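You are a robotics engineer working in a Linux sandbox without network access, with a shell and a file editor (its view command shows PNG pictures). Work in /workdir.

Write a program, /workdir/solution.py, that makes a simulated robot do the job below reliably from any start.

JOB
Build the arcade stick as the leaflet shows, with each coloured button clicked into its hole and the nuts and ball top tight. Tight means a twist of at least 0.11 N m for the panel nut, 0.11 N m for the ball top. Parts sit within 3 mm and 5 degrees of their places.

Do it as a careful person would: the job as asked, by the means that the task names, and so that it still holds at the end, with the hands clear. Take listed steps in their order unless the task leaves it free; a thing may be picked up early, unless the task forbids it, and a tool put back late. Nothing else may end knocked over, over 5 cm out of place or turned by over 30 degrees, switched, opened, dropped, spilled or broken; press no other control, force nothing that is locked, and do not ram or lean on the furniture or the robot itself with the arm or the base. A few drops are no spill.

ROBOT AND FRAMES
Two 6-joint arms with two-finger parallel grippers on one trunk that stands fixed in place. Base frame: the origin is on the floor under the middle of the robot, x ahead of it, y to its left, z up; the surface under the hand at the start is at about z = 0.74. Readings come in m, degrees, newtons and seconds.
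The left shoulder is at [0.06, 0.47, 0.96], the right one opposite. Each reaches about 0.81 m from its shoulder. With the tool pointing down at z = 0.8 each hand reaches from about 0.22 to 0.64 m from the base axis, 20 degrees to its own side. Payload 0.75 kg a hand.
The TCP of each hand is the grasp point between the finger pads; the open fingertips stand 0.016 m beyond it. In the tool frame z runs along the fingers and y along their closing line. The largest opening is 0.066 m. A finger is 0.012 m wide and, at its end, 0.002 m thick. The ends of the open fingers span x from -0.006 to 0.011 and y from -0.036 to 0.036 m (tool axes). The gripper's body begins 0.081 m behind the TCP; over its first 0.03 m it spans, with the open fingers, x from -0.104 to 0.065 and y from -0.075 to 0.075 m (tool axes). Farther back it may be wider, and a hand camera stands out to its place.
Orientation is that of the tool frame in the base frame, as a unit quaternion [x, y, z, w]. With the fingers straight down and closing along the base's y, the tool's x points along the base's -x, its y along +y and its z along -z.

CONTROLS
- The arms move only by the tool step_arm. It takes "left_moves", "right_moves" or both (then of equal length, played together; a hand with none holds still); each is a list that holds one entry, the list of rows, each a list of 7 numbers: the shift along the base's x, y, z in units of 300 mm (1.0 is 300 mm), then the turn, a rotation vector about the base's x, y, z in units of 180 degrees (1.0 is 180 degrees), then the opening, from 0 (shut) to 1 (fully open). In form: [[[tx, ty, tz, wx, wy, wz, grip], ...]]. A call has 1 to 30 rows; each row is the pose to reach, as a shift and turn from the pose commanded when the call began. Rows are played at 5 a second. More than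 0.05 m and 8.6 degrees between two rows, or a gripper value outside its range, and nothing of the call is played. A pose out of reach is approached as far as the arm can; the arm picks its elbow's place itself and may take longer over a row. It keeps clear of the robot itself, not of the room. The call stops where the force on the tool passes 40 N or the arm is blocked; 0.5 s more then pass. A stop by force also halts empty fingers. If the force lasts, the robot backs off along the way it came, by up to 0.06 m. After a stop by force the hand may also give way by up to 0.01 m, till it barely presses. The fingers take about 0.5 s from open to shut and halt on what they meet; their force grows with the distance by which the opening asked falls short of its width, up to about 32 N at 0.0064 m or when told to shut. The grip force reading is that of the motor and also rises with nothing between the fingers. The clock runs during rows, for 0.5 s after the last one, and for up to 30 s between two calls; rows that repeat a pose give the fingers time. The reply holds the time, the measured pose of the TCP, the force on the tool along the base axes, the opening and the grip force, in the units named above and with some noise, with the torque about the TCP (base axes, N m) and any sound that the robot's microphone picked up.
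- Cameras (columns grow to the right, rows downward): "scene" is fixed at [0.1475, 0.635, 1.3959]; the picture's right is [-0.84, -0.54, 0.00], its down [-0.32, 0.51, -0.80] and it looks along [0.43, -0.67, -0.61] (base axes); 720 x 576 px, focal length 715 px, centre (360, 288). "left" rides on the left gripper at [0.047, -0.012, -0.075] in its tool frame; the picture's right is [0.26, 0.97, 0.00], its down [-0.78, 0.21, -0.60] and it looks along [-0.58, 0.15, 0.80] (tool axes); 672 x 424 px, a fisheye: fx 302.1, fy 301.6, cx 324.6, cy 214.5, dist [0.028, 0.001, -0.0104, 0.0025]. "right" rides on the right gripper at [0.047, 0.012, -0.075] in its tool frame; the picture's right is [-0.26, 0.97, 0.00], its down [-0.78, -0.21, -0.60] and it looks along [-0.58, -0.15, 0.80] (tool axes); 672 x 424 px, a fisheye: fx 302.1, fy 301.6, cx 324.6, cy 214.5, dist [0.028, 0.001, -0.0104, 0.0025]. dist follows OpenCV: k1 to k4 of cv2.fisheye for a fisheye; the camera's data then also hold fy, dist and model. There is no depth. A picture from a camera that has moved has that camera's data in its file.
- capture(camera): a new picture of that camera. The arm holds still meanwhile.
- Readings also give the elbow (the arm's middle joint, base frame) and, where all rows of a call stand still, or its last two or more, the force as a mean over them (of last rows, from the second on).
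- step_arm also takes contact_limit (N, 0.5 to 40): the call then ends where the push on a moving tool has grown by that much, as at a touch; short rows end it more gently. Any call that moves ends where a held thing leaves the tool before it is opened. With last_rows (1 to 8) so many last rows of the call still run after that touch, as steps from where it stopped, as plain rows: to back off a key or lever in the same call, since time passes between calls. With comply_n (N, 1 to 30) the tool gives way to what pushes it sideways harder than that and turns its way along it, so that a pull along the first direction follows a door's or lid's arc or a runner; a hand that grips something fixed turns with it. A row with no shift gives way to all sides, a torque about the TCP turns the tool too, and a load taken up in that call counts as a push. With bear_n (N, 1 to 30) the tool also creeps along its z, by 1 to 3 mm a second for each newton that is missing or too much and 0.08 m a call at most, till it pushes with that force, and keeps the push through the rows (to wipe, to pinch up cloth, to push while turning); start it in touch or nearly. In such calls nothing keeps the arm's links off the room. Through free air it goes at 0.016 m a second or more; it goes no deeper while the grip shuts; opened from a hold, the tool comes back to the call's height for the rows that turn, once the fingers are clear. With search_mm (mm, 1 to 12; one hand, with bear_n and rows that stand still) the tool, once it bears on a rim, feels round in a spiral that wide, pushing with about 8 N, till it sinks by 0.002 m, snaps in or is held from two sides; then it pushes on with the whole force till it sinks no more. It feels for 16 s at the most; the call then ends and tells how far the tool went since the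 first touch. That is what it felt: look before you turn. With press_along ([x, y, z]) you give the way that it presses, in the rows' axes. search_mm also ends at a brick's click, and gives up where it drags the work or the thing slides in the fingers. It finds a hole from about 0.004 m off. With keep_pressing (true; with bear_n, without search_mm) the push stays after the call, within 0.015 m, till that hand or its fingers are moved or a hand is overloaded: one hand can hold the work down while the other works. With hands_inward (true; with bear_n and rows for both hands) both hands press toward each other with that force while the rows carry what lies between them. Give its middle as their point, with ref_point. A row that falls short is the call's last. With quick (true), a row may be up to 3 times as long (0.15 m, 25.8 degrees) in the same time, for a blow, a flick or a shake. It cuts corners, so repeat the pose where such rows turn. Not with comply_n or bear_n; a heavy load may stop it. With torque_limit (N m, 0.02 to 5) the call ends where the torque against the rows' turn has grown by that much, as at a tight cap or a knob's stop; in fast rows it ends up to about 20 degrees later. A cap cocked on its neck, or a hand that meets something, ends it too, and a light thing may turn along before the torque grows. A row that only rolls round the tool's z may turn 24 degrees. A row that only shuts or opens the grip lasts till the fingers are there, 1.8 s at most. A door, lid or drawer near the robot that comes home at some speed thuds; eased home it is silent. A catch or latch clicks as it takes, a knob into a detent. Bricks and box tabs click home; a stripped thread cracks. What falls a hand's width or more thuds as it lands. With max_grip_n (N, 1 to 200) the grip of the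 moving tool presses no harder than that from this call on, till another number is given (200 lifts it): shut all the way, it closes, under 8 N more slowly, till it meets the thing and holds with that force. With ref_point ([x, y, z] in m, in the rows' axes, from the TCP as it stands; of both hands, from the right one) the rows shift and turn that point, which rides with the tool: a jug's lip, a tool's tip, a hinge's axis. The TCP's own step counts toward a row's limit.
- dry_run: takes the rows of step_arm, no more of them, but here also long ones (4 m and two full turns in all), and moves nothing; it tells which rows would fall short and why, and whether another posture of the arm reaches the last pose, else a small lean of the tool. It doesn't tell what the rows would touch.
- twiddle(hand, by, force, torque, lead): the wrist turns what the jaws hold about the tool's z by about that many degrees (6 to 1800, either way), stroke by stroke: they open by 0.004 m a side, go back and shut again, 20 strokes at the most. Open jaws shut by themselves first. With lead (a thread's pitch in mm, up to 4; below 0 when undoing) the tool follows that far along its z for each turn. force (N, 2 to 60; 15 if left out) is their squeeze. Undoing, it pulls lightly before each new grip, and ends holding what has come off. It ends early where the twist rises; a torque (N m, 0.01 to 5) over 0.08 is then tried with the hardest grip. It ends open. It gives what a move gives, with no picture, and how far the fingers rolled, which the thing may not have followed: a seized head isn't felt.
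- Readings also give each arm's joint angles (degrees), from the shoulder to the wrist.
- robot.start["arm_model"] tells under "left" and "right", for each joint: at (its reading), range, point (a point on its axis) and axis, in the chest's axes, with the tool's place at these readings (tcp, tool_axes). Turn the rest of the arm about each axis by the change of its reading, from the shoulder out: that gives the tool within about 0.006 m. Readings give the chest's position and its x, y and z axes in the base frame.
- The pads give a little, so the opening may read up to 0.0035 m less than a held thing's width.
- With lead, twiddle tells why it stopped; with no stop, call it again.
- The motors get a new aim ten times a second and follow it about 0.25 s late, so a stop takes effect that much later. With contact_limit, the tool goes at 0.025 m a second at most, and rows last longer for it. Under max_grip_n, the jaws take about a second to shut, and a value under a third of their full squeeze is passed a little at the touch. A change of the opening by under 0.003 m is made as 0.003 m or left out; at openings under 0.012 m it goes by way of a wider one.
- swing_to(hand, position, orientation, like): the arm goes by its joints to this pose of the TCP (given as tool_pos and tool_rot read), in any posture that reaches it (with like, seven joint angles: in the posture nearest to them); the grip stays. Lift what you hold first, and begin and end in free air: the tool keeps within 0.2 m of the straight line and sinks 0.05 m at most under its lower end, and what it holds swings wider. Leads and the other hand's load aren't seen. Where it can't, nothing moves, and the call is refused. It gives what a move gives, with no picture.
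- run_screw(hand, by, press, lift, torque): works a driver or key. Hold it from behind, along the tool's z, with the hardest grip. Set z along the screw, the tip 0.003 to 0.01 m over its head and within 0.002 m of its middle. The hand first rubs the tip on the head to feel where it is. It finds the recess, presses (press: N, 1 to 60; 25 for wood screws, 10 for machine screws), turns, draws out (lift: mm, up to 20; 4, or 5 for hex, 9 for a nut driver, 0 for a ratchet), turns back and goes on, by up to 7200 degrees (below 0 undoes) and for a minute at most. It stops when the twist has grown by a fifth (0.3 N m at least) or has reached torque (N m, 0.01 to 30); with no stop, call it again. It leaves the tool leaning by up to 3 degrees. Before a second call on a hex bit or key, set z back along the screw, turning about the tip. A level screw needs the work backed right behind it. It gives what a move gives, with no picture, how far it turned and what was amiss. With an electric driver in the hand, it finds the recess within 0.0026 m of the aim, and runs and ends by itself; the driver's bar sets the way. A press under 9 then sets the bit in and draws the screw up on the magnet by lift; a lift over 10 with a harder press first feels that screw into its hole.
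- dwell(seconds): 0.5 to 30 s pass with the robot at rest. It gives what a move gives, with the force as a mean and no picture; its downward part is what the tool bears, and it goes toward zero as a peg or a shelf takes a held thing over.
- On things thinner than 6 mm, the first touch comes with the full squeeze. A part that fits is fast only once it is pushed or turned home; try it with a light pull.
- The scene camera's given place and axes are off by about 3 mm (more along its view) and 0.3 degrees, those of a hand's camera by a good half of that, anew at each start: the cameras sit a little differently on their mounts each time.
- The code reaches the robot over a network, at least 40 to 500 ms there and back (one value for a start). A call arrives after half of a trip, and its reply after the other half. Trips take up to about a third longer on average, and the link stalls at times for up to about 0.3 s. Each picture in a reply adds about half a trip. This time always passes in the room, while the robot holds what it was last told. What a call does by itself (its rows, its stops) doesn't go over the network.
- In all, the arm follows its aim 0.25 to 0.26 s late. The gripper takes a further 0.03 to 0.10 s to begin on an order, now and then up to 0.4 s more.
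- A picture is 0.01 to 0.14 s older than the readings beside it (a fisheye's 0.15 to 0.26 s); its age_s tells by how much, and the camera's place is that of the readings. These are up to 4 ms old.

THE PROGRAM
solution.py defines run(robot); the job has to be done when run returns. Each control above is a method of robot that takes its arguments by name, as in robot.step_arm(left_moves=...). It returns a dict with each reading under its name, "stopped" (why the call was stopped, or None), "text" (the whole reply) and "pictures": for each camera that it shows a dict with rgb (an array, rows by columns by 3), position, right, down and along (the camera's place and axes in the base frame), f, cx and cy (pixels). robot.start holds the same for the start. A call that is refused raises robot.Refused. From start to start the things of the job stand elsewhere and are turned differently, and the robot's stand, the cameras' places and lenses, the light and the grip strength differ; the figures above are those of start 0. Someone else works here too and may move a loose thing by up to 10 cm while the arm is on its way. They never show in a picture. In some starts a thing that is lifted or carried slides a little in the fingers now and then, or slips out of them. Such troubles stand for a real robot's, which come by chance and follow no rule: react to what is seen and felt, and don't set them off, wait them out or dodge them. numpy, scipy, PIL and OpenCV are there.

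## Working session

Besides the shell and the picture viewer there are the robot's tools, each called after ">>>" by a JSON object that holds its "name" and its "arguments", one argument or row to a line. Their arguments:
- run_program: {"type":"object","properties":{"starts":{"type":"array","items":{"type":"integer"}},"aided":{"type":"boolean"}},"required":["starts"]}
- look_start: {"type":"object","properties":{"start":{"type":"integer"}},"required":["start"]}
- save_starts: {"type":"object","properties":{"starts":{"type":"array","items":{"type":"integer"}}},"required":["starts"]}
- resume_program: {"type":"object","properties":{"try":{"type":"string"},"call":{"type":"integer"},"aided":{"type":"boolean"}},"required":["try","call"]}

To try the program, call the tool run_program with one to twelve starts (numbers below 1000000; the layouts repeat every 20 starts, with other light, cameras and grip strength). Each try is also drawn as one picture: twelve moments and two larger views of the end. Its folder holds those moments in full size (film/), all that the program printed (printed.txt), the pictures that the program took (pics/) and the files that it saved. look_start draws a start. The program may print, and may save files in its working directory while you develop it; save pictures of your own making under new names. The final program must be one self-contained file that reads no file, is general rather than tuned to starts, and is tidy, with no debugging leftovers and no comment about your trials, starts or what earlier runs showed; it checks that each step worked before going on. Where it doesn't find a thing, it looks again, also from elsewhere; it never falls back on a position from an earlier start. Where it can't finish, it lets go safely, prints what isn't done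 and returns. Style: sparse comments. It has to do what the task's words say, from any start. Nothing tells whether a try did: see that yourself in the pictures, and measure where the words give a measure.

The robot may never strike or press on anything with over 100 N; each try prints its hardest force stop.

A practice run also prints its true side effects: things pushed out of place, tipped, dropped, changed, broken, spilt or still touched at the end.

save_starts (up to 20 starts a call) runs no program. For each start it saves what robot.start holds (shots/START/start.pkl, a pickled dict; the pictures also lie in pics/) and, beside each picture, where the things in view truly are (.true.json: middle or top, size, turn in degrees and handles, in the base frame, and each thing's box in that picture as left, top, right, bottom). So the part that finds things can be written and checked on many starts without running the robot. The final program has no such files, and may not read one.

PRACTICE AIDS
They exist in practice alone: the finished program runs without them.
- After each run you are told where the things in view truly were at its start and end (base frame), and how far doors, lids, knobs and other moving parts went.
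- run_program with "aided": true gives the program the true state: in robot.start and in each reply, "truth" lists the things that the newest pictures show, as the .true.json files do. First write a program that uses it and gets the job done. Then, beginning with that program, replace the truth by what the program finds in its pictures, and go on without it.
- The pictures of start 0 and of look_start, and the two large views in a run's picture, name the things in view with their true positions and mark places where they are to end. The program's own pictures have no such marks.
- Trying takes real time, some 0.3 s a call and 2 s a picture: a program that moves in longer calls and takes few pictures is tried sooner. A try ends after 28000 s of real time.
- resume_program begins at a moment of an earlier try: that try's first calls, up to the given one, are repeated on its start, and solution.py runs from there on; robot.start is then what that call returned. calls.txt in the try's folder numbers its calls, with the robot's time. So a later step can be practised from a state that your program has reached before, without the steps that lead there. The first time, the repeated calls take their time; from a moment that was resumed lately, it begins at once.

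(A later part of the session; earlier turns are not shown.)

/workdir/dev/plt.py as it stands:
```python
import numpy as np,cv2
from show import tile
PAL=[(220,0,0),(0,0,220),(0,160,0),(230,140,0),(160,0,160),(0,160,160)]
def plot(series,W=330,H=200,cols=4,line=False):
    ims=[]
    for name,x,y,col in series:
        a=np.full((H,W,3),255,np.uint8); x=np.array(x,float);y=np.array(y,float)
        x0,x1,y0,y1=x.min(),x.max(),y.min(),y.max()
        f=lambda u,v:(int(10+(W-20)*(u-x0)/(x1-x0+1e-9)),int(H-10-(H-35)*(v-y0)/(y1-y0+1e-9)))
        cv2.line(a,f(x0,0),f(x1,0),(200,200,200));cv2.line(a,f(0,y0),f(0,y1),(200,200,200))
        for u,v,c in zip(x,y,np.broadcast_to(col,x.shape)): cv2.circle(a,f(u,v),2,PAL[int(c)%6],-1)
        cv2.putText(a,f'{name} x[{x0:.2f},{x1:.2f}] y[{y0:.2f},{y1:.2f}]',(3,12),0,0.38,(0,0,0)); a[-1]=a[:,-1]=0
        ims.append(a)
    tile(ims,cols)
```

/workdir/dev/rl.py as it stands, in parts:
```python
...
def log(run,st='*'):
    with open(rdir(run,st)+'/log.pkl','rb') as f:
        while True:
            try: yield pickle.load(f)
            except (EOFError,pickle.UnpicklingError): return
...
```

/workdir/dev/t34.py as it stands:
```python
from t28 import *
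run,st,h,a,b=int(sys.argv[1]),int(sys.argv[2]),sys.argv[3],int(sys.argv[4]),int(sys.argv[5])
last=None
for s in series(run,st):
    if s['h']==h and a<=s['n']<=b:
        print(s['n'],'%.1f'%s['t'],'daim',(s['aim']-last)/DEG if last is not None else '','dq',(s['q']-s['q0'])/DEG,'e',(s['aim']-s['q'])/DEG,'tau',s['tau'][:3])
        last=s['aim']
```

```bash
cd /workdir; grep -E "r vert [2345] " runs/012_start*/out.txt | cut -d' ' -f4- | tr -s ' ' | cut -c1-150 | sed 's/-0\. /0 /g; s/ 0\. / 0 /g' | awk 'NR<=20 || (NR>20)' | head -85
```

```text
2 [ 0 0. -1. 0 0. 0.] [ 0.92 0.51 -1.29 -0.02 -0.1 0.03] [-0.19 -0.45 -0.59 0.1 -0.24 0.17]
2 [ 0 0. -2. 0 0. 0.] [ 1.62 1.1 -1.19 0.11 -0.31 0.04] [-0.2 -0.38 -0.47 0.1 -0.18 0.16]
2 [ 0 0. -3. 0 0. 0.] [ 1.82 1.2 -1.3 0.14 -0.31 -0.08] [-0.19 -0.35 -0.34 0.07 -0.32 0.07]
2 [ 0 0. -4. 0 0. 0.] [ 2.2 1.3 -1.88 0.15 -0.38 -0.03] [-0.19 -0.35 -0.26 0.11 -0.34 0.1 ]
2 [ 0 0. -5. 0 0. 0.] [ 2.92 1.72 -2.19 0.27 -0.58 -0.03] [-0.18 -0.31 -0.18 0.12 -0.23 0.1 ]
2 [ 0 0. -6. 0 0. 0.] [ 2.83 1.62 -2.49 0.25 -0.54 -0.03] [-0.18 -0.26 -0.12 0.12 -0.38 0.1 ]
2 [ 0 0. -7. 0 0. 0.] [ 3.23 1.61 -4.48 0.24 -0.48 -0.07] [-0.14 -0.43 -0.04 0.1 -0.35 0.12]
2 [ 0 0. -8. 0 0. 0.] [ 3.63 1.8 -4.99 0.33 -0.63 -0.11] [-0.13 -0.36 -0.05 0.1 -0.23 0.08]
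2 [ 0 0. -9. 0 0. 0.] [ 3.99 2.17 -6.09 0.38 -0.7 -0.1 ] [-0.14 -0.41 0 0.09 -0.15 0.08]
2 [ 0 0. -10. 0 0. 0.] [ 3.83 2.28 -7.4 0.34 -0.62 -0.09] [-0.16 -0.47 0.06 0.09 -0.23 0.07]
2 [ 0 0. -11. 0 0. 0.] [ 3.91 2.28 -7.68 0.33 -0.61 -0.09] [-0.16 -0.44 0.15 0.09 -0.36 0.07]
2 [ 0 0. -12. 0 0. 0.] [ 4.22 2.38 -8.78 0.35 -0.64 -0.1 ] [-0.15 -0.49 0.2 0.09 -0.34 0.08]
2 [ 0 0. -13. 0 0. 0.] [ 3.64 1.81 -10.41 0.31 -0.6 -0.11] [-0.13 -0.43 -0.03 0.1 -0.23 0.08]
2 [ 0 0. -14. 0 0. 0.] [ 3.73 1.8 -10.69 0.3 -0.59 -0.11] [-0.13 -0.39 0.06 0.1 -0.36 0.08]
2 [ 0 0. -15. 0 0. 0.] [ 3.91 1.99 -12.08 0.32 -0.62 -0.11] [-0.13 -0.45 0.07 0.1 -0.28 0.08]
2 [ 0 0. -16. 0 0. 0.] [ 4.03 2. -13.09 0.33 -0.62 -0.11] [-0.13 -0.46 0.1 0.1 -0.29 0.08]
2 [ 0 0. -17. 0 0. 0.] [ 3.45 1.61 -14.9 0.3 -0.58 -0.11] [-0.13 -0.43 -0.12 0.1 -0.15 0.08]
2 [ 0 0. -18. 0 0. 0.] [ 3.53 1.7 -15.2 0.33 -0.63 -0.11] [-0.13 -0.36 -0.09 0.1 -0.19 0.08]
2 [ 0 0. -19. 0 0. 0.] [ 3.52 1.79 -15.68 0.32 -0.61 -0.1 ] [-0.14 -0.35 -0.01 0.1 -0.31 0.08]
2 [ 0 0. -20. 0 0. 0.] [ 3.81 1.79 -16.9 0.36 -0.68 -0.11] [-0.12 -0.36 -0.03 0.1 -0.19 0.08]
5 [0. 0 0. 0 0. 0.1] [-0.09 0 -0.1 -0.01 0.02 0 ] [-0.01 -0.71 -0.38 0.01 0.06 0.04]
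5 [ 0 0. 0 0 0 0.2] [-0.13 -0.02 -0.11 0.01 0.02 -0.01] [0 -0.69 -0.4 -0.01 0.07 -0.05]
5 [0. 0 0. 0 0. 0.3] [-0.22 -0.11 -0.2 -0.01 0.04 -0.01] [0 -0.7 -0.42 -0.01 0.07 -0.15]
5 [0. 0 0. 0 0. 0.4] [-0.22 -0.11 -0.2 -0.01 0.04 -0.01] [0 -0.7 -0.42 -0.01 0.07 -0.25]
5 [0. 0 0. 0 0. 0.5] [-0.41 0.09 -0.3 0.07 0.1 0.34] [ 0 -0.7 -0.43 -0.11 0.08 0.04]
5 [ 0 0. 0 0. 0 0.6] [-0.3 -0.11 -0.3 0.08 0.11 0.42] [ 0.04 -0.7 -0.44 -0.12 0.08 0.06]
5 [0. 0 0. 0 0. 0.7] [-0.21 -0.21 -0.3 0.08 0.1 0.42] [ 0.05 -0.7 -0.43 -0.11 0.08 -0.04]
5 [0. 0 0. 0 0. 0.8] [-0.21 -0.21 -0.3 0.08 0.1 0.42] [ 0.05 -0.7 -0.43 -0.11 0.08 -0.14]
5 [0. 0 0. 0 0. 0.9] [-0.22 -0.22 -0.4 0.08 0.12 0.41] [ 0.06 -0.72 -0.43 -0.13 0.07 -0.23]
5 [0. 0 0. 0 0. 1.] [-0.12 -0.73 -0.39 -0.06 0.12 0.5 ] [ 0.06 -0.72 -0.41 0 0 -0.28]
5 [0. 0 0. 0 0. 1.1] [-0.12 -0.72 -0.39 -0.07 0.11 0.55] [ 0.06 -0.72 -0.41 0.02 0 -0.35]
5 [0. 0 0. 0 0. 1.2] [-0.12 -0.72 -0.39 -0.07 0.11 0.76] [ 0.06 -0.72 -0.41 0.02 0 -0.24]
5 [0. 0 0. 0 0. 1.3] [-0.32 -0.52 -0.4 -0.03 0.15 0.97] [ 0.04 -0.72 -0.42 -0.03 -0.01 -0.13]
5 [ 0 0. 0 0 0 1.4] [-0.21 -0.41 -0.39 0.01 0.18 0.94] [ 0.06 -0.75 -0.37 -0.08 -0.04 -0.21]
5 [ 0 0. 0 0 0 1.3] [-0.12 -0.41 -0.29 0.02 0.16 0.94] [ 0.06 -0.74 -0.35 -0.08 -0.04 -0.11]
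5 [0. 0 0. 0 0. 1.2] [-0.12 -0.41 -0.29 0.02 0.16 0.94] [ 0.06 -0.74 -0.35 -0.08 -0.04 -0.01]
5 [0. 0 0. 0 0. 1.1] [-0.12 -0.41 -0.29 0.02 0.16 0.94] [ 0.06 -0.74 -0.35 -0.08 -0.04 0.09]
5 [0. 0 0. 0 0. 1.] [-0.12 -0.41 -0.39 0.01 0.17 0.94] [ 0.06 -0.76 -0.36 -0.08 -0.03 0.19]
5 [0. 0 0. 0 0. 0.9] [-0.21 -0.41 -0.39 0.01 0.18 0.94] [ 0.06 -0.75 -0.37 -0.08 -0.04 0.29]
5 [0. 0 0. 0 0. 0.8] [-0.31 -0.31 -0.39 0.01 0.18 0.95] [ 0.04 -0.75 -0.37 -0.09 -0.04 0.38]
5 [0. 0 0. 0 0. 0.7] [-0.42 -0.12 -0.4 0.08 0.24 0.77] [ 0.06 -0.76 -0.36 -0.19 -0.06 0.36]
4 [ 0 0. 0 0 0.1 0 ] [ 0.01 0.01 0.12 0 0.01 0 ] [ 0.04 -0.7 -0.43 -0.14 0.03 0.31]
4 [ 0 0. 0 0 0.2 0 ] [ 0.1 0 0.12 0.01 0 -0.01] [ 0.02 -0.65 -0.5 -0.08 0.16 0.27]
4 [ 0 0. 0 0 0.3 0 ] [ 0.11 0.09 0.09 -0.01 0.01 -0.04] [-0.01 -0.62 -0.56 -0.01 0.25 0.18]
4 [ 0 0. 0 0 0.4 0 ] [ 0.11 0 0.09 -0.01 0.02 -0.04] [-0.03 -0.57 -0.66 0.05 0.37 0.14]
4 [ 0 0. 0 0 0.5 0 ] [ 0.01 0 0 -0.02 0.03 -0.04] [-0.06 -0.52 -0.76 0.11 0.49 0.09]
4 [ 0 0. 0 0 0.6 0 ] [-1.76 -0.47 0.1 -0.14 0.58 -0.11] [-0.07 -0.48 -0.82 -0.05 0.07 0.08]
4 [ 0 0. 0 0 0.7 0 ] [-1.59 -0.4 0.21 -0.13 0.58 -0.05] [-0.08 -0.45 -0.85 -0.01 0.15 0.1 ]
4 [ 0 0. 0 0 0.8 0 ] [-1.5 -0.3 0.31 -0.11 0.56 -0.05] [-0.11 -0.39 -0.92 0.05 0.28 0.06]
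4 [ 0 0. 0 0 0.9 0 ] [-1.29 -0.29 0.41 -0.11 0.55 -0.05] [-0.12 -0.36 -0.95 0.12 0.37 0.02]
4 [ 0 0. 0 0 1. -0.] [-1.11 -0.11 0.51 -0.09 0.52 -0.05] [-0.15 -0.31 -1.01 0.17 0.51 -0.03]
4 [ 0 0. 0 0 1.1 0 ] [-0.59 0.4 1.93 -0.12 0.88 0.04] [-0.11 -0.48 -0.43 0.05 -0.14 0.14]
4 [ 0 0. 0 0 1.2 0 ] [-0.4 0.21 1.93 -0.07 0.91 -0.05] [-0.08 -0.43 -0.51 0.04 -0.02 0.08]
4 [ 0 0. 0 0 1.3 0 ] [-0.29 0.19 1.93 -0.02 0.91 -0.08] [-0.08 -0.38 -0.6 0.06 0.12 0.05]
4 [ 0 0. 0 0 1.4 0 ] [-0.16 0.21 1.82 -0.04 0.94 -0.09] [-0.1 -0.38 -0.63 0.12 0.2 0.01]
4 [ 0 0. 0 0 1.3 0 ] [-0.16 0.21 1.82 -0.04 0.94 -0.09] [-0.07 -0.43 -0.54 0.06 0.08 0.05]
4 [ 0 0. 0 0 1.2 0 ] [-0.08 0.2 1.72 -0.03 0.95 -0.1 ] [-0.04 -0.51 -0.43 -0.01 -0.04 0.1 ]
4 [ 0 0. 0 0 1.1 0 ] [-0.08 0.2 1.72 -0.03 0.95 -0.1 ] [-0.01 -0.56 -0.34 -0.07 -0.16 0.15]
4 [ 0 0. 0 0 1. -0.] [ 0.11 0.1 1.72 -0.03 0.93 -0.11] [ 0.03 -0.62 -0.23 -0.12 -0.28 0.2 ]
4 [ 0 0. 0 0 0.9 0 ] [ 0.11 0.1 1.72 -0.03 0.93 -0.11] [ 0.05 -0.68 -0.14 -0.18 -0.4 0.24]
4 [ 0 0. 0 0 0.8 0 ] [ 1.5 -0.1 0.51 -0.05 0.41 -0.15] [ 0.06 -0.74 -0.27 0.09 0.14 0.11]
4 [ 0 0. 0 0 0.7 0 ] [ 1.3 -0.12 0.31 -0.1 0.39 -0.11] [ 0.05 -0.79 -0.24 0.08 0.05 0.13]
3 [ 0 0. 0 0.1 0 0 ] [-0.22 0.12 -0.1 0.03 0.06 -0.01] [ 0.01 -0.83 -0.18 0.11 -0.05 0.07]
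3 [ 0 0. 0 0.2 0 0 ] [-0.31 0.12 -0.2 0.02 0.08 -0.01] [-0.03 -0.87 -0.13 0.2 -0.13 0 ]
3 [ 0 0. 0 0.3 0 0 ] [-0.47 -0.18 -0.11 0.02 0.13 -0.08] [-0.03 -0.87 -0.12 0.26 -0.24 -0.09]
3 [ 0 0. 0 0.4 0 0 ] [-0.48 -0.18 -0.21 0.02 0.13 -0.08] [-0.07 -0.92 -0.06 0.35 -0.31 -0.17]
3 [0. 0 0. 0.5 0 0. ] [-0.48 -0.18 -0.21 0.02 0.13 -0.08] [-0.1 -0.95 0 0.44 -0.39 -0.24]
3 [ 0 0. 0 0.6 0 0 ] [-1.11 0.61 -0.4 0.52 0.47 -0.04] [-0.01 -0.99 0.02 -0.12 -0.44 0.12]
3 [ 0 0. 0 0.7 0 0 ] [-1.11 0.52 -0.5 0.51 0.48 -0.04] [-0.03 -1.03 0.07 -0.02 -0.51 0.05]
3 [ 0 0. 0 0.8 0 0 ] [-1.22 0.7 -2.4 0.65 0.31 0.02] [-0.08 -1.08 -0.24 0.04 0.01 0.05]
3 [ 0 0. 0 0.9 0 0 ] [-1.31 0.6 -2.5 0.64 0.33 0.02] [-0.11 -1.11 -0.2 0.13 -0.07 -0.02]
3 [ 0 0. 0 1. 0 -0.] [-1.4 0.51 -2.6 0.62 0.35 0.02] [-0.15 -1.15 -0.16 0.22 -0.16 -0.09]
3 [ 0 0. 0 1.1 0 0 ] [-1.49 0.42 -2.6 0.61 0.37 0.01] [-0.18 -1.17 -0.12 0.31 -0.25 -0.16]
3 [ 0 0. 0 1.2 0 0 ] [-0.99 1.11 -2.42 1.17 0.37 -0.04] [-0.06 -1.15 -0.13 -0.1 -0.02 0.09]
3 [0. 0 0. 1.3 0 0. ] [-1.08 1.02 -2.51 1.15 0.39 -0.04] [-0.09 -1.18 -0.09 -0.01 -0.11 0.01]
3 [0. 0 0. 1.4 0 0. ] [-1.17 0.93 -2.52 1.14 0.41 -0.04] [-0.12 -1.21 -0.05 0.09 -0.2 -0.06]
3 [0. 0 0. 1.3 0 0. ] [-1.37 0.83 -2.82 1.15 0.4 -0.04] [-0.09 -1.15 -0.2 -0.01 -0.03 0.02]
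3 [ 0 0. 0 1.2 0 0 ] [-1.47 0.73 -2.8 1.14 0.4 -0.04] [-0.05 -1.09 -0.3 -0.1 0.06 0.09]
3 [ 0 0. 0 1.1 0 0 ] [-1.49 0.62 -2.9 1.14 0.39 -0.05] [-0.01 -1.05 -0.4 -0.19 0.17 0.16]
3 [ 0 0. 0 1. 0 0.] [-1.89 -0.67 -2.99 0.84 0.55 -0.01] [ 0.06 -1.02 -0.47 -0.09 -0.03 0.22]
3 [ 0 0. 0 0.9 0 0 ] [-1.89 -0.67 -2.9 0.85 0.54 -0.01] [ 0.1 -0.98 -0.53 -0.18 0.05 0.3 ]
3 [ 0 0. 0 0.8 0 0 ] [-1.89 -0.67 -2.8 0.85 0.54 -0.01] [ 0.13 -0.93 -0.58 -0.27 0.12 0.37]
3 [ 0 0. 0 0.7 0 0 ] [-1.77 -0.66 -2.7 0.85 0.54 -0.02] [ 0.18 -0.91 -0.6 -0.36 0.16 0.44]
```

```bash
cd /workdir; grep -E "r (vert [01]|lean [01]) " runs/012_start*/out.txt | cut -d' ' -f4- | tr -s ' ' | sed 's/^\(.\) \[[^]]*\]/\1/; s/-0\. /0 /g; s/ 0\. / 0 /g' | cut -c1-120 | head -64; cat dev/t30.py
```

```text
0 [-0.18 -0.09 -0.41 -0.04 0.06 0 ] [-0.14 -0.36 -0.13 0.1 -0.17 0.06]
0 [-0.28 -0.09 -0.8 -0.06 0.09 0 ] [-0.17 -0.35 -0.22 0.1 -0.12 0.04]
0 [-0.29 -0.2 -1.79 -0.13 0.17 0 ] [-0.19 -0.44 -0.28 0.11 -0.09 0.02]
0 [-0.29 -0.2 -1.89 -0.13 0.18 0 ] [-0.21 -0.4 -0.36 0.11 -0.05 0 ]
0 [-0.29 -0.29 -2.08 -0.14 0.19 0 ] [-0.22 -0.38 -0.44 0.12 -0.01 -0.02]
0 [-0.28 -0.29 -2.2 -0.15 0.21 0 ] [-0.24 -0.36 -0.5 0.12 0.01 -0.04]
0 [-0.2 -0.39 -2.9 -0.18 0.27 -0.02] [-0.24 -0.41 -0.55 0.11 0.05 -0.05]
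0 [-0.1 -0.3 -2.9 -0.22 0.23 0.01] [-0.28 -0.38 -0.61 0.16 0.09 -0.09]
0 [ 0.01 -0.29 -2.99 -0.23 0.24 0.01] [-0.3 -0.37 -0.65 0.16 0.1 -0.11]
0 [-0.07 -0.38 -3.49 -0.32 0.34 0.02] [-0.32 -0.42 -0.66 0.19 0.03 -0.13]
0 [ 0.13 -0.38 -3.51 -0.32 0.33 0.02] [-0.33 -0.4 -0.69 0.19 0.06 -0.15]
0 [ 1.02 -0.99 -3.59 -0.29 0.31 -0.15] [-0.23 -0.42 -0.68 0.18 0.1 -0.2 ]
0 [ 1.11 -0.99 -3.49 -0.29 0.29 -0.15] [-0.24 -0.37 -0.75 0.19 0.13 -0.22]
0 [ 1.31 -0.92 -3.49 -0.25 0.28 -0.16] [-0.25 -0.34 -0.8 0.17 0.18 -0.23]
0 [ 1.42 -0.9 -3.49 -0.26 0.28 -0.17] [-0.22 -0.41 -0.68 0.17 0.12 -0.21]
0 [ 1.53 -0.9 -3.51 -0.26 0.28 -0.17] [-0.2 -0.47 -0.57 0.17 0.07 -0.19]
0 [ 1.53 -0.9 -3.41 -0.26 0.28 -0.17] [-0.18 -0.51 -0.49 0.17 0.04 -0.17]
0 [ 1.62 -0.9 -3.41 -0.26 0.27 -0.17] [-0.15 -0.56 -0.41 0.17 0.01 -0.15]
0 [ 1.53 -0.9 -3.51 -0.26 0.28 -0.17] [-0.13 -0.61 -0.34 0.17 -0.02 -0.13]
0 [ 1.52 -1. -3.59 -0.29 0.32 -0.18] [-0.11 -0.68 -0.24 0.17 -0.1 -0.11]
0 [ 1.31 -0.8 -4.3 -0.19 0.35 -0.21] [-0.08 -0.74 -0.27 0.06 0.04 -0.07]
1 [-0.1 -0.09 -0.19 0.02 0.05 -0.03] [-0.02 -0.73 -0.34 0.01 0.06 -0.02]
1 [-0.21 -0.2 -0.3 0.02 0.06 -0.03] [ 0.01 -0.68 -0.45 0.01 0.11 0.01]
1 [-0.31 -0.19 -0.39 0.01 0.07 -0.03] [ 0.03 -0.65 -0.51 0.01 0.13 0.04]
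1 [-0.21 -0.2 -0.39 0.02 0.06 -0.03] [ 0.07 -0.63 -0.55 0.01 0.16 0.07]
1 [-0.19 -0.09 -0.29 0.02 0.07 -0.03] [ 0.09 -0.61 -0.56 0.01 0.14 0.1 ]
1 [-0.1 0.01 -0.29 0.03 0.05 -0.03] [ 0.12 -0.59 -0.59 0.01 0.18 0.13]
1 [-0.1 0.1 -0.19 0.04 0.05 -0.02] [ 0.14 -0.55 -0.64 0 0.2 0.15]
1 [-0.01 0.1 -0.19 0.04 0.03 -0.03] [ 0.18 -0.53 -0.68 0 0.22 0.19]
1 [-0.01 0.2 -0.19 0.05 0.03 -0.02] [ 0.2 -0.5 -0.72 0 0.25 0.21]
1 [-0.28 0.53 -0.4 0.01 0.08 0.02] [ 0.18 -0.52 -0.74 0 0.22 0.23]
1 [-0.28 0.72 -0.4 0.03 0.07 0.03] [ 0.19 -0.5 -0.77 0 0.25 0.25]
1 [-0.19 0.81 -0.4 0.04 0.05 0.03] [ 0.22 -0.48 -0.81 0 0.28 0.28]
1 [-0.2 1.01 -0.3 0.05 0.03 0.08] [ 0.22 -0.45 -0.84 0 0.31 0.34]
1 [-0.3 1.13 0 0.01 0.06 0.1 ] [ 0.23 -0.42 -0.83 0.02 0.22 0.36]
1 [-0.2 1.22 0.1 0.02 0.04 0.11] [ 0.2 -0.45 -0.76 0.02 0.21 0.33]
1 [-0.1 1.32 0.21 0.01 0.07 0.11] [ 0.16 -0.51 -0.62 0.02 0.1 0.3 ]
1 [-0.02 1.51 0.22 0.03 0.05 0.11] [ 0.12 -0.56 -0.54 0.01 0.1 0.27]
1 [-0.02 1.51 0.22 0.03 0.05 0.11] [ 0.09 -0.59 -0.49 0.01 0.07 0.24]
1 [0 1.52 0.1 0.01 0.06 0.11] [ 0.06 -0.64 -0.42 0.01 0.04 0.2 ]
1 [-0.1 1.52 0 0.01 0.08 0.12] [ 0.03 -0.68 -0.38 0.01 0.02 0.17]
1 [-0.09 1.53 -0.11 0.02 0.05 0.12] [0 -0.7 -0.37 0.01 0.06 0.14]
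0 [-0.11 -0.1 -0.4 -0.03 0.05 -0.01] [0 -0.53 -0.12 -0.19 -0.49 0.17]
0 [-0.01 0.09 -0.51 -0.01 0.03 0 ] [-0.03 -0.51 -0.18 -0.18 -0.43 0.14]
0 [-0.01 -0.01 -0.8 -0.03 0.05 0 ] [-0.05 -0.48 -0.3 -0.17 -0.37 0.12]
0 [-0.22 -0.22 -3.2 -0.18 0.2 0 ] [-0.07 -0.64 -0.41 -0.15 -0.31 0.09]
0 [-0.13 -0.23 -3.2 -0.17 0.19 -0.01] [-0.08 -0.59 -0.51 -0.14 -0.25 0.07]
0 [-0.05 -0.14 -3.2 -0.16 0.17 -0.01] [-0.1 -0.54 -0.6 -0.13 -0.18 0.05]
0 [ 0.67 -1.02 -4. -0.23 0.23 -0.03] [-0.02 -0.58 -0.66 -0.14 -0.17 0.12]
0 [ 0.85 -0.94 -4. -0.21 0.2 -0.03] [-0.03 -0.54 -0.74 -0.13 -0.09 0.1 ]
0 [ 1.18 -0.61 -3.92 -0.23 0.2 0.03] [-0.05 -0.61 -0.58 -0.13 -0.19 0.14]
0 [ 1.29 -0.6 -3.71 -0.21 0.17 0.03] [-0.07 -0.54 -0.69 -0.11 -0.12 0.12]
0 [ 1.49 -0.5 -3.71 -0.2 0.15 0.03] [-0.08 -0.52 -0.73 -0.1 -0.08 0.09]
0 [ 1.68 -0.31 -3.89 -0.24 0.2 0.03] [-0.11 -0.59 -0.62 -0.09 -0.18 0.07]
0 [ 1.81 -0.29 -3.81 -0.24 0.2 0.02] [-0.12 -0.56 -0.66 -0.07 -0.18 0.05]
0 [ 1.89 -0.2 -3.81 -0.23 0.18 0.02] [-0.14 -0.51 -0.76 -0.06 -0.11 0.02]
0 [ 2.01 -0.19 -3.81 -0.23 0.18 0.02] [-0.12 -0.6 -0.59 -0.07 -0.19 0.05]
0 [ 2.1 -0.19 -3.8 -0.23 0.17 0.02] [-0.09 -0.67 -0.46 -0.08 -0.24 0.07]
0 [ 2.2 -0.19 -3.92 -0.23 0.17 0.01] [-0.06 -0.75 -0.32 -0.09 -0.29 0.1 ]
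0 [ 2.38 -0.11 -3.91 -0.2 0.14 0.01] [-0.04 -0.83 -0.18 -0.1 -0.32 0.13]
0 [ 2.28 -0.1 -4.11 -0.22 0.16 0.01] [-0.02 -0.91 -0.07 -0.11 -0.37 0.15]
0 [ 2.27 -0.21 -4.31 -0.23 0.19 0 ] [ 0.01 -0.98 0.04 -0.13 -0.44 0.18]
0 [ 2.28 -0.4 -4.51 -0.26 0.21 -0.01] [ 0.04 -1.04 0.13 -0.14 -0.5 0.21]
1 [-0.01 0 -0.2 0.04 0.05 -0.01] [ 0.08 -1.01 0.02 -0.22 -0.44 0.25]
from t28 import *
S=[s for s in series(11,2) if s['h']=='right' and s['name']=='step_arm'][2:]
S2=[s for s in series(10,2) if s['h']=='right' and s['name']=='step_arm']
a=Arm(Fake(2),'right',np.zeros(3))
A=[a.forward(s['aim'])[0] for s in S]; Q=np.array([s['q'] for s in S]); M0=[a.forward(s['q0'])[0] for s in S]
def score(f,idx=(3,4,5)):
    E=np.array([a.inverse(f(T,M)) for T,M in zip(A,M0)])-Q
    return E.std(0)/DEG
rq=lambda x,s: np.round(np.asarray(x)/s)*s
P=lambda T: rq(T[:3,3],1e-3)
print('none',score(lambda T,M:T))
print('pos',score(lambda T,M:frame(P(T),T[:3,:3])))
res=[]
def ortho(R):
    u,_,v=np.linalg.svd(R); return u@v
H={}
for s in (0.5*DEG,0.01,0.005,1*DEG,0.18*DEG,0.36*DEG):
    H['rotvec',s]=lambda T,M,s=s:frame(P(T),rot(rq(rotvec(T[:3,:3]),s)))
    H['relrotvec',s]=lambda T,M,s=s:frame(P(T),rot(rq(rotvec(T[:3,:3]@M[:3,:3].T),s))@M[:3,:3])
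    H['quat',s]=lambda T,M,s=s:frame(P(T),Rotation.from_quat(rq(Rotation.from_matrix(T[:3,:3]).as_quat(),s)).as_matrix())
    H['mat',s]=lambda T,M,s=s:frame(P(T),ortho(rq(T[:3,:3],s)))
    for o in ('xyz','zyx','ZYZ','zxy','yxz','xzy','yzx'):
        H[o,s]=lambda T,M,s=s,o=o:frame(P(T),Rotation.from_euler(o,rq(Rotation.from_matrix(T[:3,:3]).as_euler(o),s)).as_matrix())
    for i,j in ((2,1),(2,0),(0,1),(1,2),(0,2)):
        def f(T,M,s=s,i=i,j=j):
            R=rq(T[:3,:3],s); u=unit(R[:,i]); v=unit(R[:,j]-u*(u@R[:,j])); O=np.zeros((3,3)); O[:,i]=u;O[:,j]=v; k=3-i-j; O[:,k]=np.cross(O[:,(k+1)%3],O[:,(k+2)%3]); return frame(P(T),O)
        H['axes%d%d'%(i,j),s]=f
res=sorted([(norm((sc:=score(f))[3:]),k,sc) for k,f in H.items()],key=lambda r:r[0])
for r in res[:8]: print(r)
```

```bash
cd /workdir; cat dev/e8.py; cd dev; python3 t34.py 11 2 right 5 400 | tr -s ' ' | sed 's/-0\. /0 /g; s/ 0\. / 0 /g; s/ tau.*//; s/^\([0-9]*\) [0-9.]*/\1/' | awk 'NR>=25 && NR<=110' | cut -c1-130
```

```text
def run(robot):
    d = Dev(robot); a = d.right
    T = d.outward(a, (0.03, -0.03, 0.88), 25)
    d.travel(a, T)
    base = a.inverse(a.aim); q0 = a.q.copy()
    for j, step, n in ((5, .1, 12), (4, .1, 12), (3, .1, 12), (0, .04, 12), (2, .15, 12), (1, .2, 12)):
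        for k in list(range(1, n + 1)) + list(range(n - 1, -n // 2, -1)):
            aim = base + np.eye(6)[j] * step * k * DEG
            a.send([(aim, a.opening)] * 2)
            say('j', j + 1, 'aim %.2f' % (step * k), (a.q - q0) / DEG, 'F', a.force, a.reply['right_ft_torque'])
        d.travel(a, shifted(T, (0, 0, .02))); a.move(T); base = a.inverse(a.aim); q0 = a.q.copy()
29 daim [ 0 0. 0 0 0 -0.1] dq [0 -0.03 0.08 0 -0.09 0 ] e [-0.03 -1.16 -0.59 0.22 0.03 -0.62]
30 daim [ 0 0. 0 0 0 -0.1] dq [ 0.01 -0.03 -0.09 0.03 0.41 -0.49] e [-0.04 -1.13 -0.51 0.19 -0.38 -0.23]
31 daim [ 0 0. 0 0 0 -0.1] dq [ 0 0. -0.05 -0.02 0.02 -0.01] e [-0.04 -1.14 -0.45 0.21 -0.4 -0.32]
32 daim [ 0 0. 0 0. 0 -0.1] dq [ 0 0 -0.02 0 -0.01 0 ] e [-0.04 -1.13 -0.43 0.2 -0.39 -0.42]
33 daim [ 0 0. 0 0. 0 -0.1] dq [ 0 0.02 -0.06 0 0.03 0 ] e [-0.04 -1.15 -0.37 0.2 -0.42 -0.52]
34 daim [-0.04 -0.13 0 -0.3 0.04 0.56] dq [-0.01 0.01 -0.14 0.03 0.15 -0.1 ] e [-0.08 -1.29 -0.23 -0.13 -0.53 0.15]
35 daim [-0.04 -0.93 -1.95 0.2 2.65 -0.02] dq [-0.07 -0.8 -1.5 -0.02 2.04 0.18] e [-0.05 -1.42 -0.68 0.09 0.08 -0.06]
36 daim [ 0.02 0.9 1.79 0.1 -2.73 0 ] dq [ 0.02 0.74 1.73 0.21 -2.81 0.02] e [-0.06 -1.25 -0.63 -0.02 0.17 -0.07]
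37 daim [0 0 0 0 0.1 0 ] dq [-0.01 -0.02 0.01 0.06 0.15 -0.02] e [-0.05 -1.23 -0.64 -0.08 0.12 -0.05]
38 daim [ 0 0 0 0 0.1 0 ] dq [-0.01 0 -0.01 -0.07 0.37 0.02] e [-0.04 -1.24 -0.63 -0.01 -0.15 -0.08]
39 daim [0 0 0 0 0.1 0 ] dq [-0.01 -0.01 -0.03 0 -0.01 0 ] e [-0.03 -1.22 -0.59 0 -0.04 -0.08]
40 daim [ 0 0 0 0 0.1 0 ] dq [ 0.02 -0.02 0.02 0.01 0.02 0.01] e [-0.06 -1.2 -0.62 -0.01 0.04 -0.08]
41 daim [ 0 0 0 0 0.1 0 ] dq [-0.01 -0.01 0.01 0 0.01 0 ] e [-0.05 -1.19 -0.63 -0.01 0.13 -0.08]
42 daim [0. 0 0. 0 0.1 0 ] dq [ 0.01 0 -0.01 -0.11 0.08 -0.02] e [-0.06 -1.19 -0.61 0.1 0.15 -0.06]
43 daim [ 0 0. 0 0 0.1 0 ] dq [0. 0 0. 0 0. 0.] e [-0.06 -1.19 -0.61 0.1 0.25 -0.06]
44 daim [ 0 0. 0 0 0.1 0 ] dq [-0.01 -0.01 0.01 0 0.01 0 ] e [-0.05 -1.18 -0.62 0.1 0.34 -0.06]
45 daim [ 0 0. 0 0. 0.1 0 ] dq [-0.01 0 -0.32 0 0.9 0.01] e [-0.04 -1.18 -0.3 0.1 -0.46 -0.07]
46 daim [ 0 0. 0 0 0.1 0 ] dq [ 0 0 -0.02 0 -0.01 -0.01] e [-0.04 -1.18 -0.28 0.11 -0.35 -0.06]
47 daim [ 0 0 0 0 0.1 0 ] dq [0. 0 0. 0 0. 0.] e [-0.04 -1.18 -0.28 0.11 -0.25 -0.06]
48 daim [ 0 0. 0 0 0.1 0 ] dq [ 0 0.01 -0.02 0 -0.01 0 ] e [-0.04 -1.18 -0.26 0.11 -0.13 -0.06]
49 daim [0 0 0. 0 -0.1 0 ] dq [0 0.01 0 0. 0 0 ] e [-0.04 -1.19 -0.26 0.11 -0.23 -0.06]
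50 daim [ 0 0. 0 0 -0.1 0 ] dq [-0.01 -0.01 0.01 0 0.01 0 ] e [-0.04 -1.18 -0.27 0.11 -0.34 -0.06]
51 daim [ 0 0. 0 0. -0.1 0 ] dq [-0.01 -0.01 0.03 0 -0.06 0 ] e [-0.03 -1.18 -0.3 0.11 -0.37 -0.05]
52 daim [ 0 0. 0 0 -0.1 0 ] dq [ 0.01 0.01 -0.05 0 0.05 0 ] e [-0.04 -1.19 -0.25 0.11 -0.52 -0.06]
53 daim [0 0 0 0 -0.1 0 ] dq [0 -0.03 0.47 0 -0.87 0 ] e [-0.03 -1.16 -0.72 0.11 0.25 -0.06]
54 daim [ 0 0 0 0 -0.1 0 ] dq [0. 0 0. 0 0. 0.] e [-0.03 -1.16 -0.72 0.11 0.15 -0.06]
55 daim [0 0 0 0 -0.1 0 ] dq [ 0 -0.01 0 0 0 0 ] e [-0.03 -1.15 -0.72 0.11 0.05 -0.06]
56 daim [ 0 0. 0 0. -0.1 0 ] dq [-0.01 0.01 -0.25 0 0.17 0 ] e [-0.02 -1.17 -0.46 0.11 -0.22 -0.05]
57 daim [ 0 0. 0 0. -0.1 0 ] dq [0 0.01 -0.06 0.01 0.03 0.03] e [-0.02 -1.17 -0.4 0.1 -0.35 -0.08]
58 daim [ 0 0 0 0 -0.1 0 ] dq [-0.01 0.02 -0.07 0 0.03 0 ] e [-0.02 -1.19 -0.33 0.1 -0.49 -0.08]
59 daim [0 0 0. 0 -0.1 0 ] dq [-0.02 0.05 -0.06 0.02 -0.47 -0.01] e [0 -1.24 -0.27 0.08 -0.12 -0.07]
60 daim [ 0 0 0 0 -0.1 0 ] dq [ 0.01 -0.02 0.05 0 -0.03 0 ] e [-0.01 -1.22 -0.33 0.08 -0.19 -0.07]
61 daim [0 0 0 0 -0.1 0 ] dq [-0.01 -0.01 0.01 0 0.01 0 ] e [0 -1.22 -0.33 0.08 -0.3 -0.07]
62 daim [ 0 0. 0 0 -0.1 0 ] dq [0 -0.01 0.02 0 -0.02 0 ] e [0 -1.2 -0.35 0.08 -0.38 -0.07]
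63 daim [ 0 0. 0 0. -0.1 0 ] dq [ 0 0.01 -0.02 0 -0.01 0 ] e [0 -1.21 -0.33 0.08 -0.47 -0.07]
64 daim [ 0 0 0 0 -0.1 0 ] dq [-0.01 -0.07 0.06 0.01 -0.44 -0.01] e [ 0.01 -1.14 -0.4 0.08 -0.13 -0.06]
65 daim [ 0 0 0 0 -0.1 0 ] dq [0 0.01 0 0. 0 0 ] e [ 0.01 -1.15 -0.4 0.08 -0.22 -0.06]
66 daim [-0.08 -0.13 -0.23 -0.09 0.31 0.04] dq [ 0.01 -0.01 -0.02 -0.02 0.18 0 ] e [-0.07 -1.27 -0.61 0.01 -0.1 -0.02]
67 daim [ 0.08 -0.78 -1.81 0.08 3.39 -0.1 ] dq [ 0.01 -0.83 -1.71 0.01 3.2 0.03] e [-0.01 -1.23 -0.71 0.07 0.09 -0.14]
68 daim [ 0.02 1.03 1.97 0.04 -3.02 -0.05] dq [-0.02 1.17 1.61 0.27 -2.47 -0.54] e [ 0.03 -1.37 -0.35 -0.15 -0.45 0.34]
69 daim [ 0 0 0 0.1 0 0. ] dq [ 0.01 0 -0.03 -0.01 -0.12 0 ] e [ 0.02 -1.37 -0.32 -0.04 -0.34 0.34]
70 daim [ 0 0 0 0.1 0 0 ] dq [-0.01 -0.01 0.01 0 -0.02 0 ] e [ 0.03 -1.36 -0.33 0.06 -0.32 0.34]
71 daim [0 0 0 0.1 0 0 ] dq [-0.01 -0.02 0.02 0.02 0.02 0.32] e [ 0.04 -1.34 -0.35 0.14 -0.33 0.02]
72 daim [ 0 0 0 0.1 0 0 ] dq [ 0.01 -0.01 -0.02 0 0.07 0.11] e [ 0.02 -1.33 -0.34 0.24 -0.41 -0.08]
73 daim [ 0 0. 0 0.1 0 0 ] dq [ 0 0.01 -0.07 0 0.03 0 ] e [ 0.02 -1.33 -0.27 0.34 -0.44 -0.09]
74 daim [ 0 0. 0 0.1 0 0 ] dq [ 0.01 -0.02 0 0.11 0.1 -0.01] e [ 0.01 -1.31 -0.27 0.33 -0.54 -0.08]
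75 daim [ 0 0. 0 0.1 0 0. ] dq [-0.01 -0.01 -0.05 0 0.05 0 ] e [ 0.03 -1.3 -0.22 0.43 -0.6 -0.07]
76 daim [ 0 0 0 0.1 0 0 ] dq [0 0 -0.02 0.01 -0.01 0.03] e [ 0.03 -1.29 -0.2 0.52 -0.59 -0.1 ]
77 daim [0. 0 0. 0.1 0 0. ] dq [ 0.02 0.06 0.05 0.78 -0.26 -0.13] e [ 0.01 -1.35 -0.25 -0.17 -0.32 0.03]
78 daim [ 0 0. 0 0.1 0 0 ] dq [0 -0.04 0.09 -0.01 -0.08 0.04] e [ 0.01 -1.31 -0.34 -0.06 -0.25 -0.01]
79 daim [ 0 0. 0 0.1 0 0 ] dq [-0.01 0 0.01 0 0 0 ] e [ 0.02 -1.31 -0.35 0.05 -0.25 -0.01]
80 daim [0. 0 0. 0.1 0 0. ] dq [ 0.01 -0.01 0.01 0 0.01 0 ] e [ 0.01 -1.31 -0.36 0.15 -0.26 -0.01]
81 daim [ 0 0. 0 -0.1 0 0 ] dq [0. 0 0. 0 0. 0.] e [ 0.01 -1.31 -0.36 0.05 -0.26 -0.01]
82 daim [ 0 0. 0 -0.1 0 0 ] dq [0 -0.02 0.02 0 0.02 0 ] e [ 0.01 -1.28 -0.38 -0.05 -0.28 -0.01]
83 daim [ 0 0. 0 -0.1 0 0. ] dq [ 0 -0.01 0 0 -0.03 0 ] e [ 0.01 -1.28 -0.38 -0.15 -0.26 -0.01]
84 daim [ 0 0. 0 -0.1 0 0. ] dq [ 0 -0.01 0.01 0 -0.02 -0.04] e [ 0.01 -1.26 -0.39 -0.25 -0.24 0.03]
85 daim [ 0 0. 0 -0.1 0 0. ] dq [-0.01 -0.03 0.17 -0.35 -0.31 0.02] e [ 0.02 -1.23 -0.56 -0.01 0.07 0.01]
86 daim [0 0 0 -0.1 0 0 ] dq [ 0.01 -0.01 0.01 -0.06 0.03 0 ] e [ 0.01 -1.22 -0.57 -0.05 0.05 0.01]
87 daim [ 0 0. 0 -0.1 0 0. ] dq [ 0 0. 0.03 -0.09 0.3 -0.02] e [ 0.01 -1.23 -0.6 -0.06 -0.26 0.03]
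88 daim [ 0 0. 0 -0.1 0 0 ] dq [ 0 0. -0.06 0 0.05 0 ] e [ 0.01 -1.23 -0.54 -0.16 -0.31 0.03]
89 daim [0 0 0. -0.1 0 0 ] dq [-0.02 -0.02 -0.07 -0.01 0.04 -0.01] e [ 0.03 -1.21 -0.47 -0.26 -0.35 0.04]
90 daim [0 0 0. -0.1 0 0 ] dq [ 0.01 0.01 -0.03 -0.39 -0.01 0.02] e [ 0.02 -1.22 -0.44 0.03 -0.34 0.02]
91 daim [ 0 0. 0 -0.1 0 0 ] dq [-0.01 -0.01 -0.01 0 0 0 ] e [ 0.02 -1.21 -0.43 -0.07 -0.34 0.02]
92 daim [ 0 0. 0 -0.1 0 0. ] dq [0 -0.01 0.03 0 -0.2 -0.01] e [ 0.03 -1.2 -0.46 -0.17 -0.14 0.03]
93 daim [ 0 0. 0 -0.1 0 0. ] dq [0. 0 0. 0 0. 0.] e [ 0.03 -1.2 -0.46 -0.27 -0.14 0.03]
94 daim [0 0 0. -0.1 0 0 ] dq [-0.01 -0.01 0.01 0 0.01 0 ] e [ 0.03 -1.19 -0.47 -0.36 -0.15 0.03]
95 daim [ 0 0. 0 -0.1 0 0 ] dq [ 0 -0.05 0.16 -0.3 -0.09 0.04] e [ 0.03 -1.15 -0.63 -0.17 -0.06 0 ]
96 daim [ 0 0 0 -0.1 0 0 ] dq [-0.01 0.02 -0.09 0 0.09 0 ] e [ 0.04 -1.17 -0.54 -0.27 -0.15 0 ]
97 daim [ 0 0. 0 -0.1 0 0 ] dq [ 0 -0.01 -0.02 0 0 0 ] e [ 0.04 -1.16 -0.51 -0.37 -0.14 0 ]
98 daim [-0.06 -0.18 0.07 0.31 -0.15 0.1 ] dq [ 0.02 0.01 -0.04 0.01 -0.08 0 ] e [-0.04 -1.35 -0.41 -0.07 -0.21 0.09]
99 daim [ 0.08 -0.91 -1.86 0.1 2.79 0.07] dq [ 0.01 -0.76 -1.97 0.19 2.75 -0.02] e [ 0.04 -1.5 -0.3 -0.17 -0.16 0.18]
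100 daim [ 0.02 0.86 2.14 -0.06 -2.93 0.04] dq [-0.02 0.67 2.38 -0.06 -3.13 0.11] e [ 0.08 -1.31 -0.54 -0.16 0.04 0.11]
101 daim [ 0.04 0 0 0 0 0 ] dq [0. 0 0. 0 0. 0.] e [ 0.12 -1.31 -0.54 -0.16 0.04 0.11]
102 daim [ 0.04 0 0 0. 0 0 ] dq [-0.01 -0.02 0.01 0 0.01 0 ] e [ 0.17 -1.29 -0.54 -0.16 0.02 0.11]
103 daim [ 0.04 0 0 0 0. 0 ] dq [ 0.01 -0.02 0.01 0 0.01 0 ] e [ 0.2 -1.28 -0.55 -0.16 0.01 0.11]
104 daim [ 0.04 0 0. 0 0 0. ] dq [ 0.01 0 -0.01 0 0 0 ] e [ 0.24 -1.28 -0.54 -0.16 0.01 0.11]
105 daim [ 0.04 0 0. 0 0 0 ] dq [ 0.13 0 -0.01 -0.02 0 0.08] e [ 0.15 -1.27 -0.53 -0.15 0.02 0.03]
106 daim [ 0.04 0 0 0 0 0. ] dq [ 0.01 -0.02 0.03 0 -0.01 0 ] e [ 0.18 -1.26 -0.56 -0.15 0.02 0.03]
107 daim [ 0.04 0 0. 0 0. 0 ] dq [ 0.07 -0.04 0.06 0 -0.02 0.12] e [ 0.15 -1.22 -0.62 -0.14 0.05 -0.09]
108 daim [ 0.04 0 0. 0 0 0 ] dq [ 0.01 0.01 -0.05 0 0.05 0 ] e [ 0.18 -1.23 -0.57 -0.14 0 -0.1 ]
109 daim [ 0.04 0 0. 0 0 0. ] dq [ 0 -0.01 0 0 0 0. ] e [ 0.22 -1.22 -0.57 -0.14 -0.01 -0.1 ]
110 daim [ 0.04 0 0 0 0. 0 ] dq [ 0.07 -0.03 -0.13 -0.04 0.44 -0.15] e [ 0.19 -1.19 -0.44 -0.1 -0.45 0.05]
111 daim [ 0.04 0 0. 0 0 0 ] dq [ 0.07 0.04 -0.09 0.02 0 0.02] e [ 0.16 -1.24 -0.35 -0.12 -0.45 0.03]
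112 daim [ 0.04 0 0 0 0. 0 ] dq [ 0.01 0 -0.01 0 0 0 ] e [ 0.2 -1.24 -0.34 -0.12 -0.45 0.03]
113 daim [-0.04 0 0 0 0 0 ] dq [ 0.01 -0.02 0.01 -0.02 0.01 -0.01] e [ 0.15 -1.22 -0.35 -0.1 -0.46 0.04]
114 daim [-0.04 0 0 0 0 0. ] dq [0 0.01 -0.02 0.02 -0.01 -0.07] e [ 0.11 -1.22 -0.33 -0.12 -0.44 0.11]
```

```bash
cd /workdir/dev; cat t31.py t32.py t33.py; python3 - <<'E'
from rl import *
for t,n,kw in log(11,2):
    if t=='call' and n in (2,3,40): print(kw['kw'] if n!=3 else '',kw['reply']['text'][:1200])
E
```

```text
from t28 import *
S=[s for s in series(11,2) if s['h']=='right' and s['name']=='step_arm'][2:]
a=Arm(Fake(2),'right',np.zeros(3))
np.set_printoptions(precision=2,suppress=True,linewidth=250)
for k,s in list(enumerate(S))[125:190]:
    A=a.forward(s['aim'])[0]; M=a.forward(s['q'])[0]
    if k==125: A0=A; M0=M
    print(k,'aim',mmdeg(gap(A,A0)),'meas',mmdeg(gap(M,M0)),'e',(s['aim']-s['q'])/DEG,"A-M",mmdeg(gap(A,M)))
from t28 import *
from plt import plot
S=[s for s in series(11,2) if s['h']=='right' and s['name']=='step_arm'][2:]
a=Arm(Fake(2),'right',np.zeros(3))
E=np.array([s['aim']-s['q'] for s in S]); sag=E.mean(0); print(sag/DEG)
out=[];nom=[];meas=[]
for s in S:
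    A,J,_=a.forward(s['aim']); Ji=np.linalg.inv(J)
    dq=s['q']+sag-s['aim']; w=np.linalg.solve(Ji[3:,3:],dq[3:]); out.append(rot(w)@A[:3,:3]); nom.append(A[:3,:3]); meas.append(a.forward(s['q'])[0][:3,:3])
k=np.arange(len(S)); P=[]
for name,f in (('ZYX',lambda R:Rotation.from_matrix(R).as_euler('ZYX',degrees=True)),('rv',lambda R:Rotation.from_matrix(R).as_rotvec(degrees=True))):
    X=np.unwrap(f(np.array(out)),period=360,axis=0); N=np.unwrap(f(np.array(nom)),period=360,axis=0); X+=360*np.round((N-X)/360)
    for c in range(3): P.append((name+str(c),np.r_[k,k],np.r_[N[:,c],X[:,c]],np.r_[k*0+1,k*0]))
plot(P,W=1400,H=200,cols=1)
from t28 import *
import re
D={}
for l in open(rdir(12)+'/out.txt'):
    if ' r ' not in l: continue
    w=l.split(); v=[[float(x) for x in g.split()] for g in re.findall(r'\[(.*?)\]',l)]; D.setdefault((w[2],int(w[3])),[]).append(v)
for (name,j),v in D.items():
    v=np.array(v); print(name,'axis',j); print('  aim',' '.join('%5.2f'%x for x in v[:,0,j]))
    for k in range(6):
        if np.ptp(v[:,1,k])>(.45 if k<3 else .12): print('  m',k,' '.join('%5.2f'%x for x in v[:,1,k]))
    for k in range(6):
        if np.ptp(v[:,2,k])>.1: print('  e',k+1,' '.join('%5.2f'%x for x in v[:,2,k]))
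{'hand': 'right', 'position': [0.36, -0.41999999999999993, 0.98], 'orientation': [-0.09983341664682815, 0.9950041652780258, 6.11303370722411e-18, 6.092643330730091e-17]} clock: 4.0
left_tool_pos: [0.36, 0.4186, 0.9735]
left_tool_rot: [0.099, 0.995, 0.0, -0.013]
left_wrist_force: [4.6, -0.8, 1.1]
left_ft_torque: [-0.03, 0.14, 0.03]
left_gripper_width: 0.066
left_grasp_force: 0.0
left_joint angles: [9.7, -6.8, 0.0, 114.6, 0.1, 73.7, -1.7]
left_elbow: [0.0831, 0.466, 1.2647]
right_tool_pos: [0.3595, -0.4196, 0.9796]
right_tool_rot: [-0.099, 0.995, 0.001, -0.003]
right_wrist_force: [0.5, -0.8, 1.8]
right_ft_torque: [-0.04, 0.09, -0.02]
right_gripper_width: 0.066
right_grasp_force: 0.0
right_joint angles: [9.5, -7.9, 0.0, 114.6, 0.1, 73.7, -2.0]
right_elbow: [0.0772, -0.467, 1.2651]
chest position: [0.0, -0.0, 0.9601]
chest axes: [[1.0, 0.0, 0.0], [0.0, 1.0, 0.0], [0.0, 0.0, 1.0]]
 clock: 5.5
left_tool_pos: [0.3598, 0.4187, 0.9735]
left_tool_rot: [0.099, 0.995, 0.0, -0.013]
left_wrist_force: [4.1, -0.7, 0.5]
left_mean force: [4.22, -0.87, 0.9]
left_ft_torque: [-0.02, 0.12, 0.03]
left_gripper_width: 0.066
left_grasp_force: 0.1
left_joint angles: [9.7, -6.8, 0.0, 114.6, 0.1, 73.7, -1.7]
left_elbow: [0.0831, 0.466, 1.2647]
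right_tool_pos: [0.3586, -0.4198, 0.9789]
right_tool_rot: [-0.1, 0.995, 0.001, -0.005]
right_wrist_force: [0.0, 0.7, -2.3]
right_mean force: [0.54, 0.18, -2.27]
right_ft_torque: [-0.03, -0.13, 0.01]
right_gripper_width: 0.066
right_grasp_force: 0.0
right_joint angles: [9.4, -7.9, 0.0, 114.7, 0.2, 73.9, -2.2]
right_elbow: [0.0772, -0.467, 1.2651]
right joints allow a turn about the tool's z of: [170.0, -170.0]
chest position: [0.0, -0.0, 0.9601]
chest axes: [[1.0, 0.0, 0.0], [0.0, 1.0, 0.0], [0.0, 0.0, 1.0]]
{'right_moves': [[[-0.0007669886074359682, -0.0006999505507200114, -0.0005226462434659851, -0.0003745020083600896, 0.0004103537748884439, 2.1856372271668993e-08, 1.0], [-0.0007669886074359682, -0.0006999505507200114, -0.0005226462434659851, -0.0003745020083600852, 0.00041035377488844596, 2.1856372272872898e-08, 1.0]]]} clock: 59.5
left_tool_pos: [0.3585, 0.4197, 0.9748]
left_tool_rot: [0.098, 0.995, 0.001, -0.009]
left_wrist_force: [1.0, -0.8, -0.9]
left_ft_torque: [-0.01, 0.0, 0.0]
left_gripper_width: 0.066
left_grasp_force: 0.1
left_joint angles: [9.5, -7.3, 0.0, 115.0, 0.0, 73.5, -1.7]
left_elbow: [0.0801, 0.4671, 1.265]
right_tool_pos: [0.5296, -0.0405, 0.8814]
right_tool_rot: [-0.352, 0.911, 0.078, 0.201]
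right_wrist_force: [2.5, 2.1, -0.1]
right_ft_torque: [-0.03, 0.07, -0.02]
right_gripper_width: 0.066
right_grasp_force: 0.1
right_joint angles: [42.4, 46.5, 0.0, 55.2, 0.0, 53.4, 0.1]
right_elbow: [0.2509, -0.2951, 1.1229]
right joints allow a turn about the tool's z of: [170.0, -170.0]
chest position: [0.0, -0.0, 0.9601]
chest axes: [[1.0, 0.0, 0.0], [0.0, 1.0, 0.0], [0.0, 0.0, 1.0]]
```

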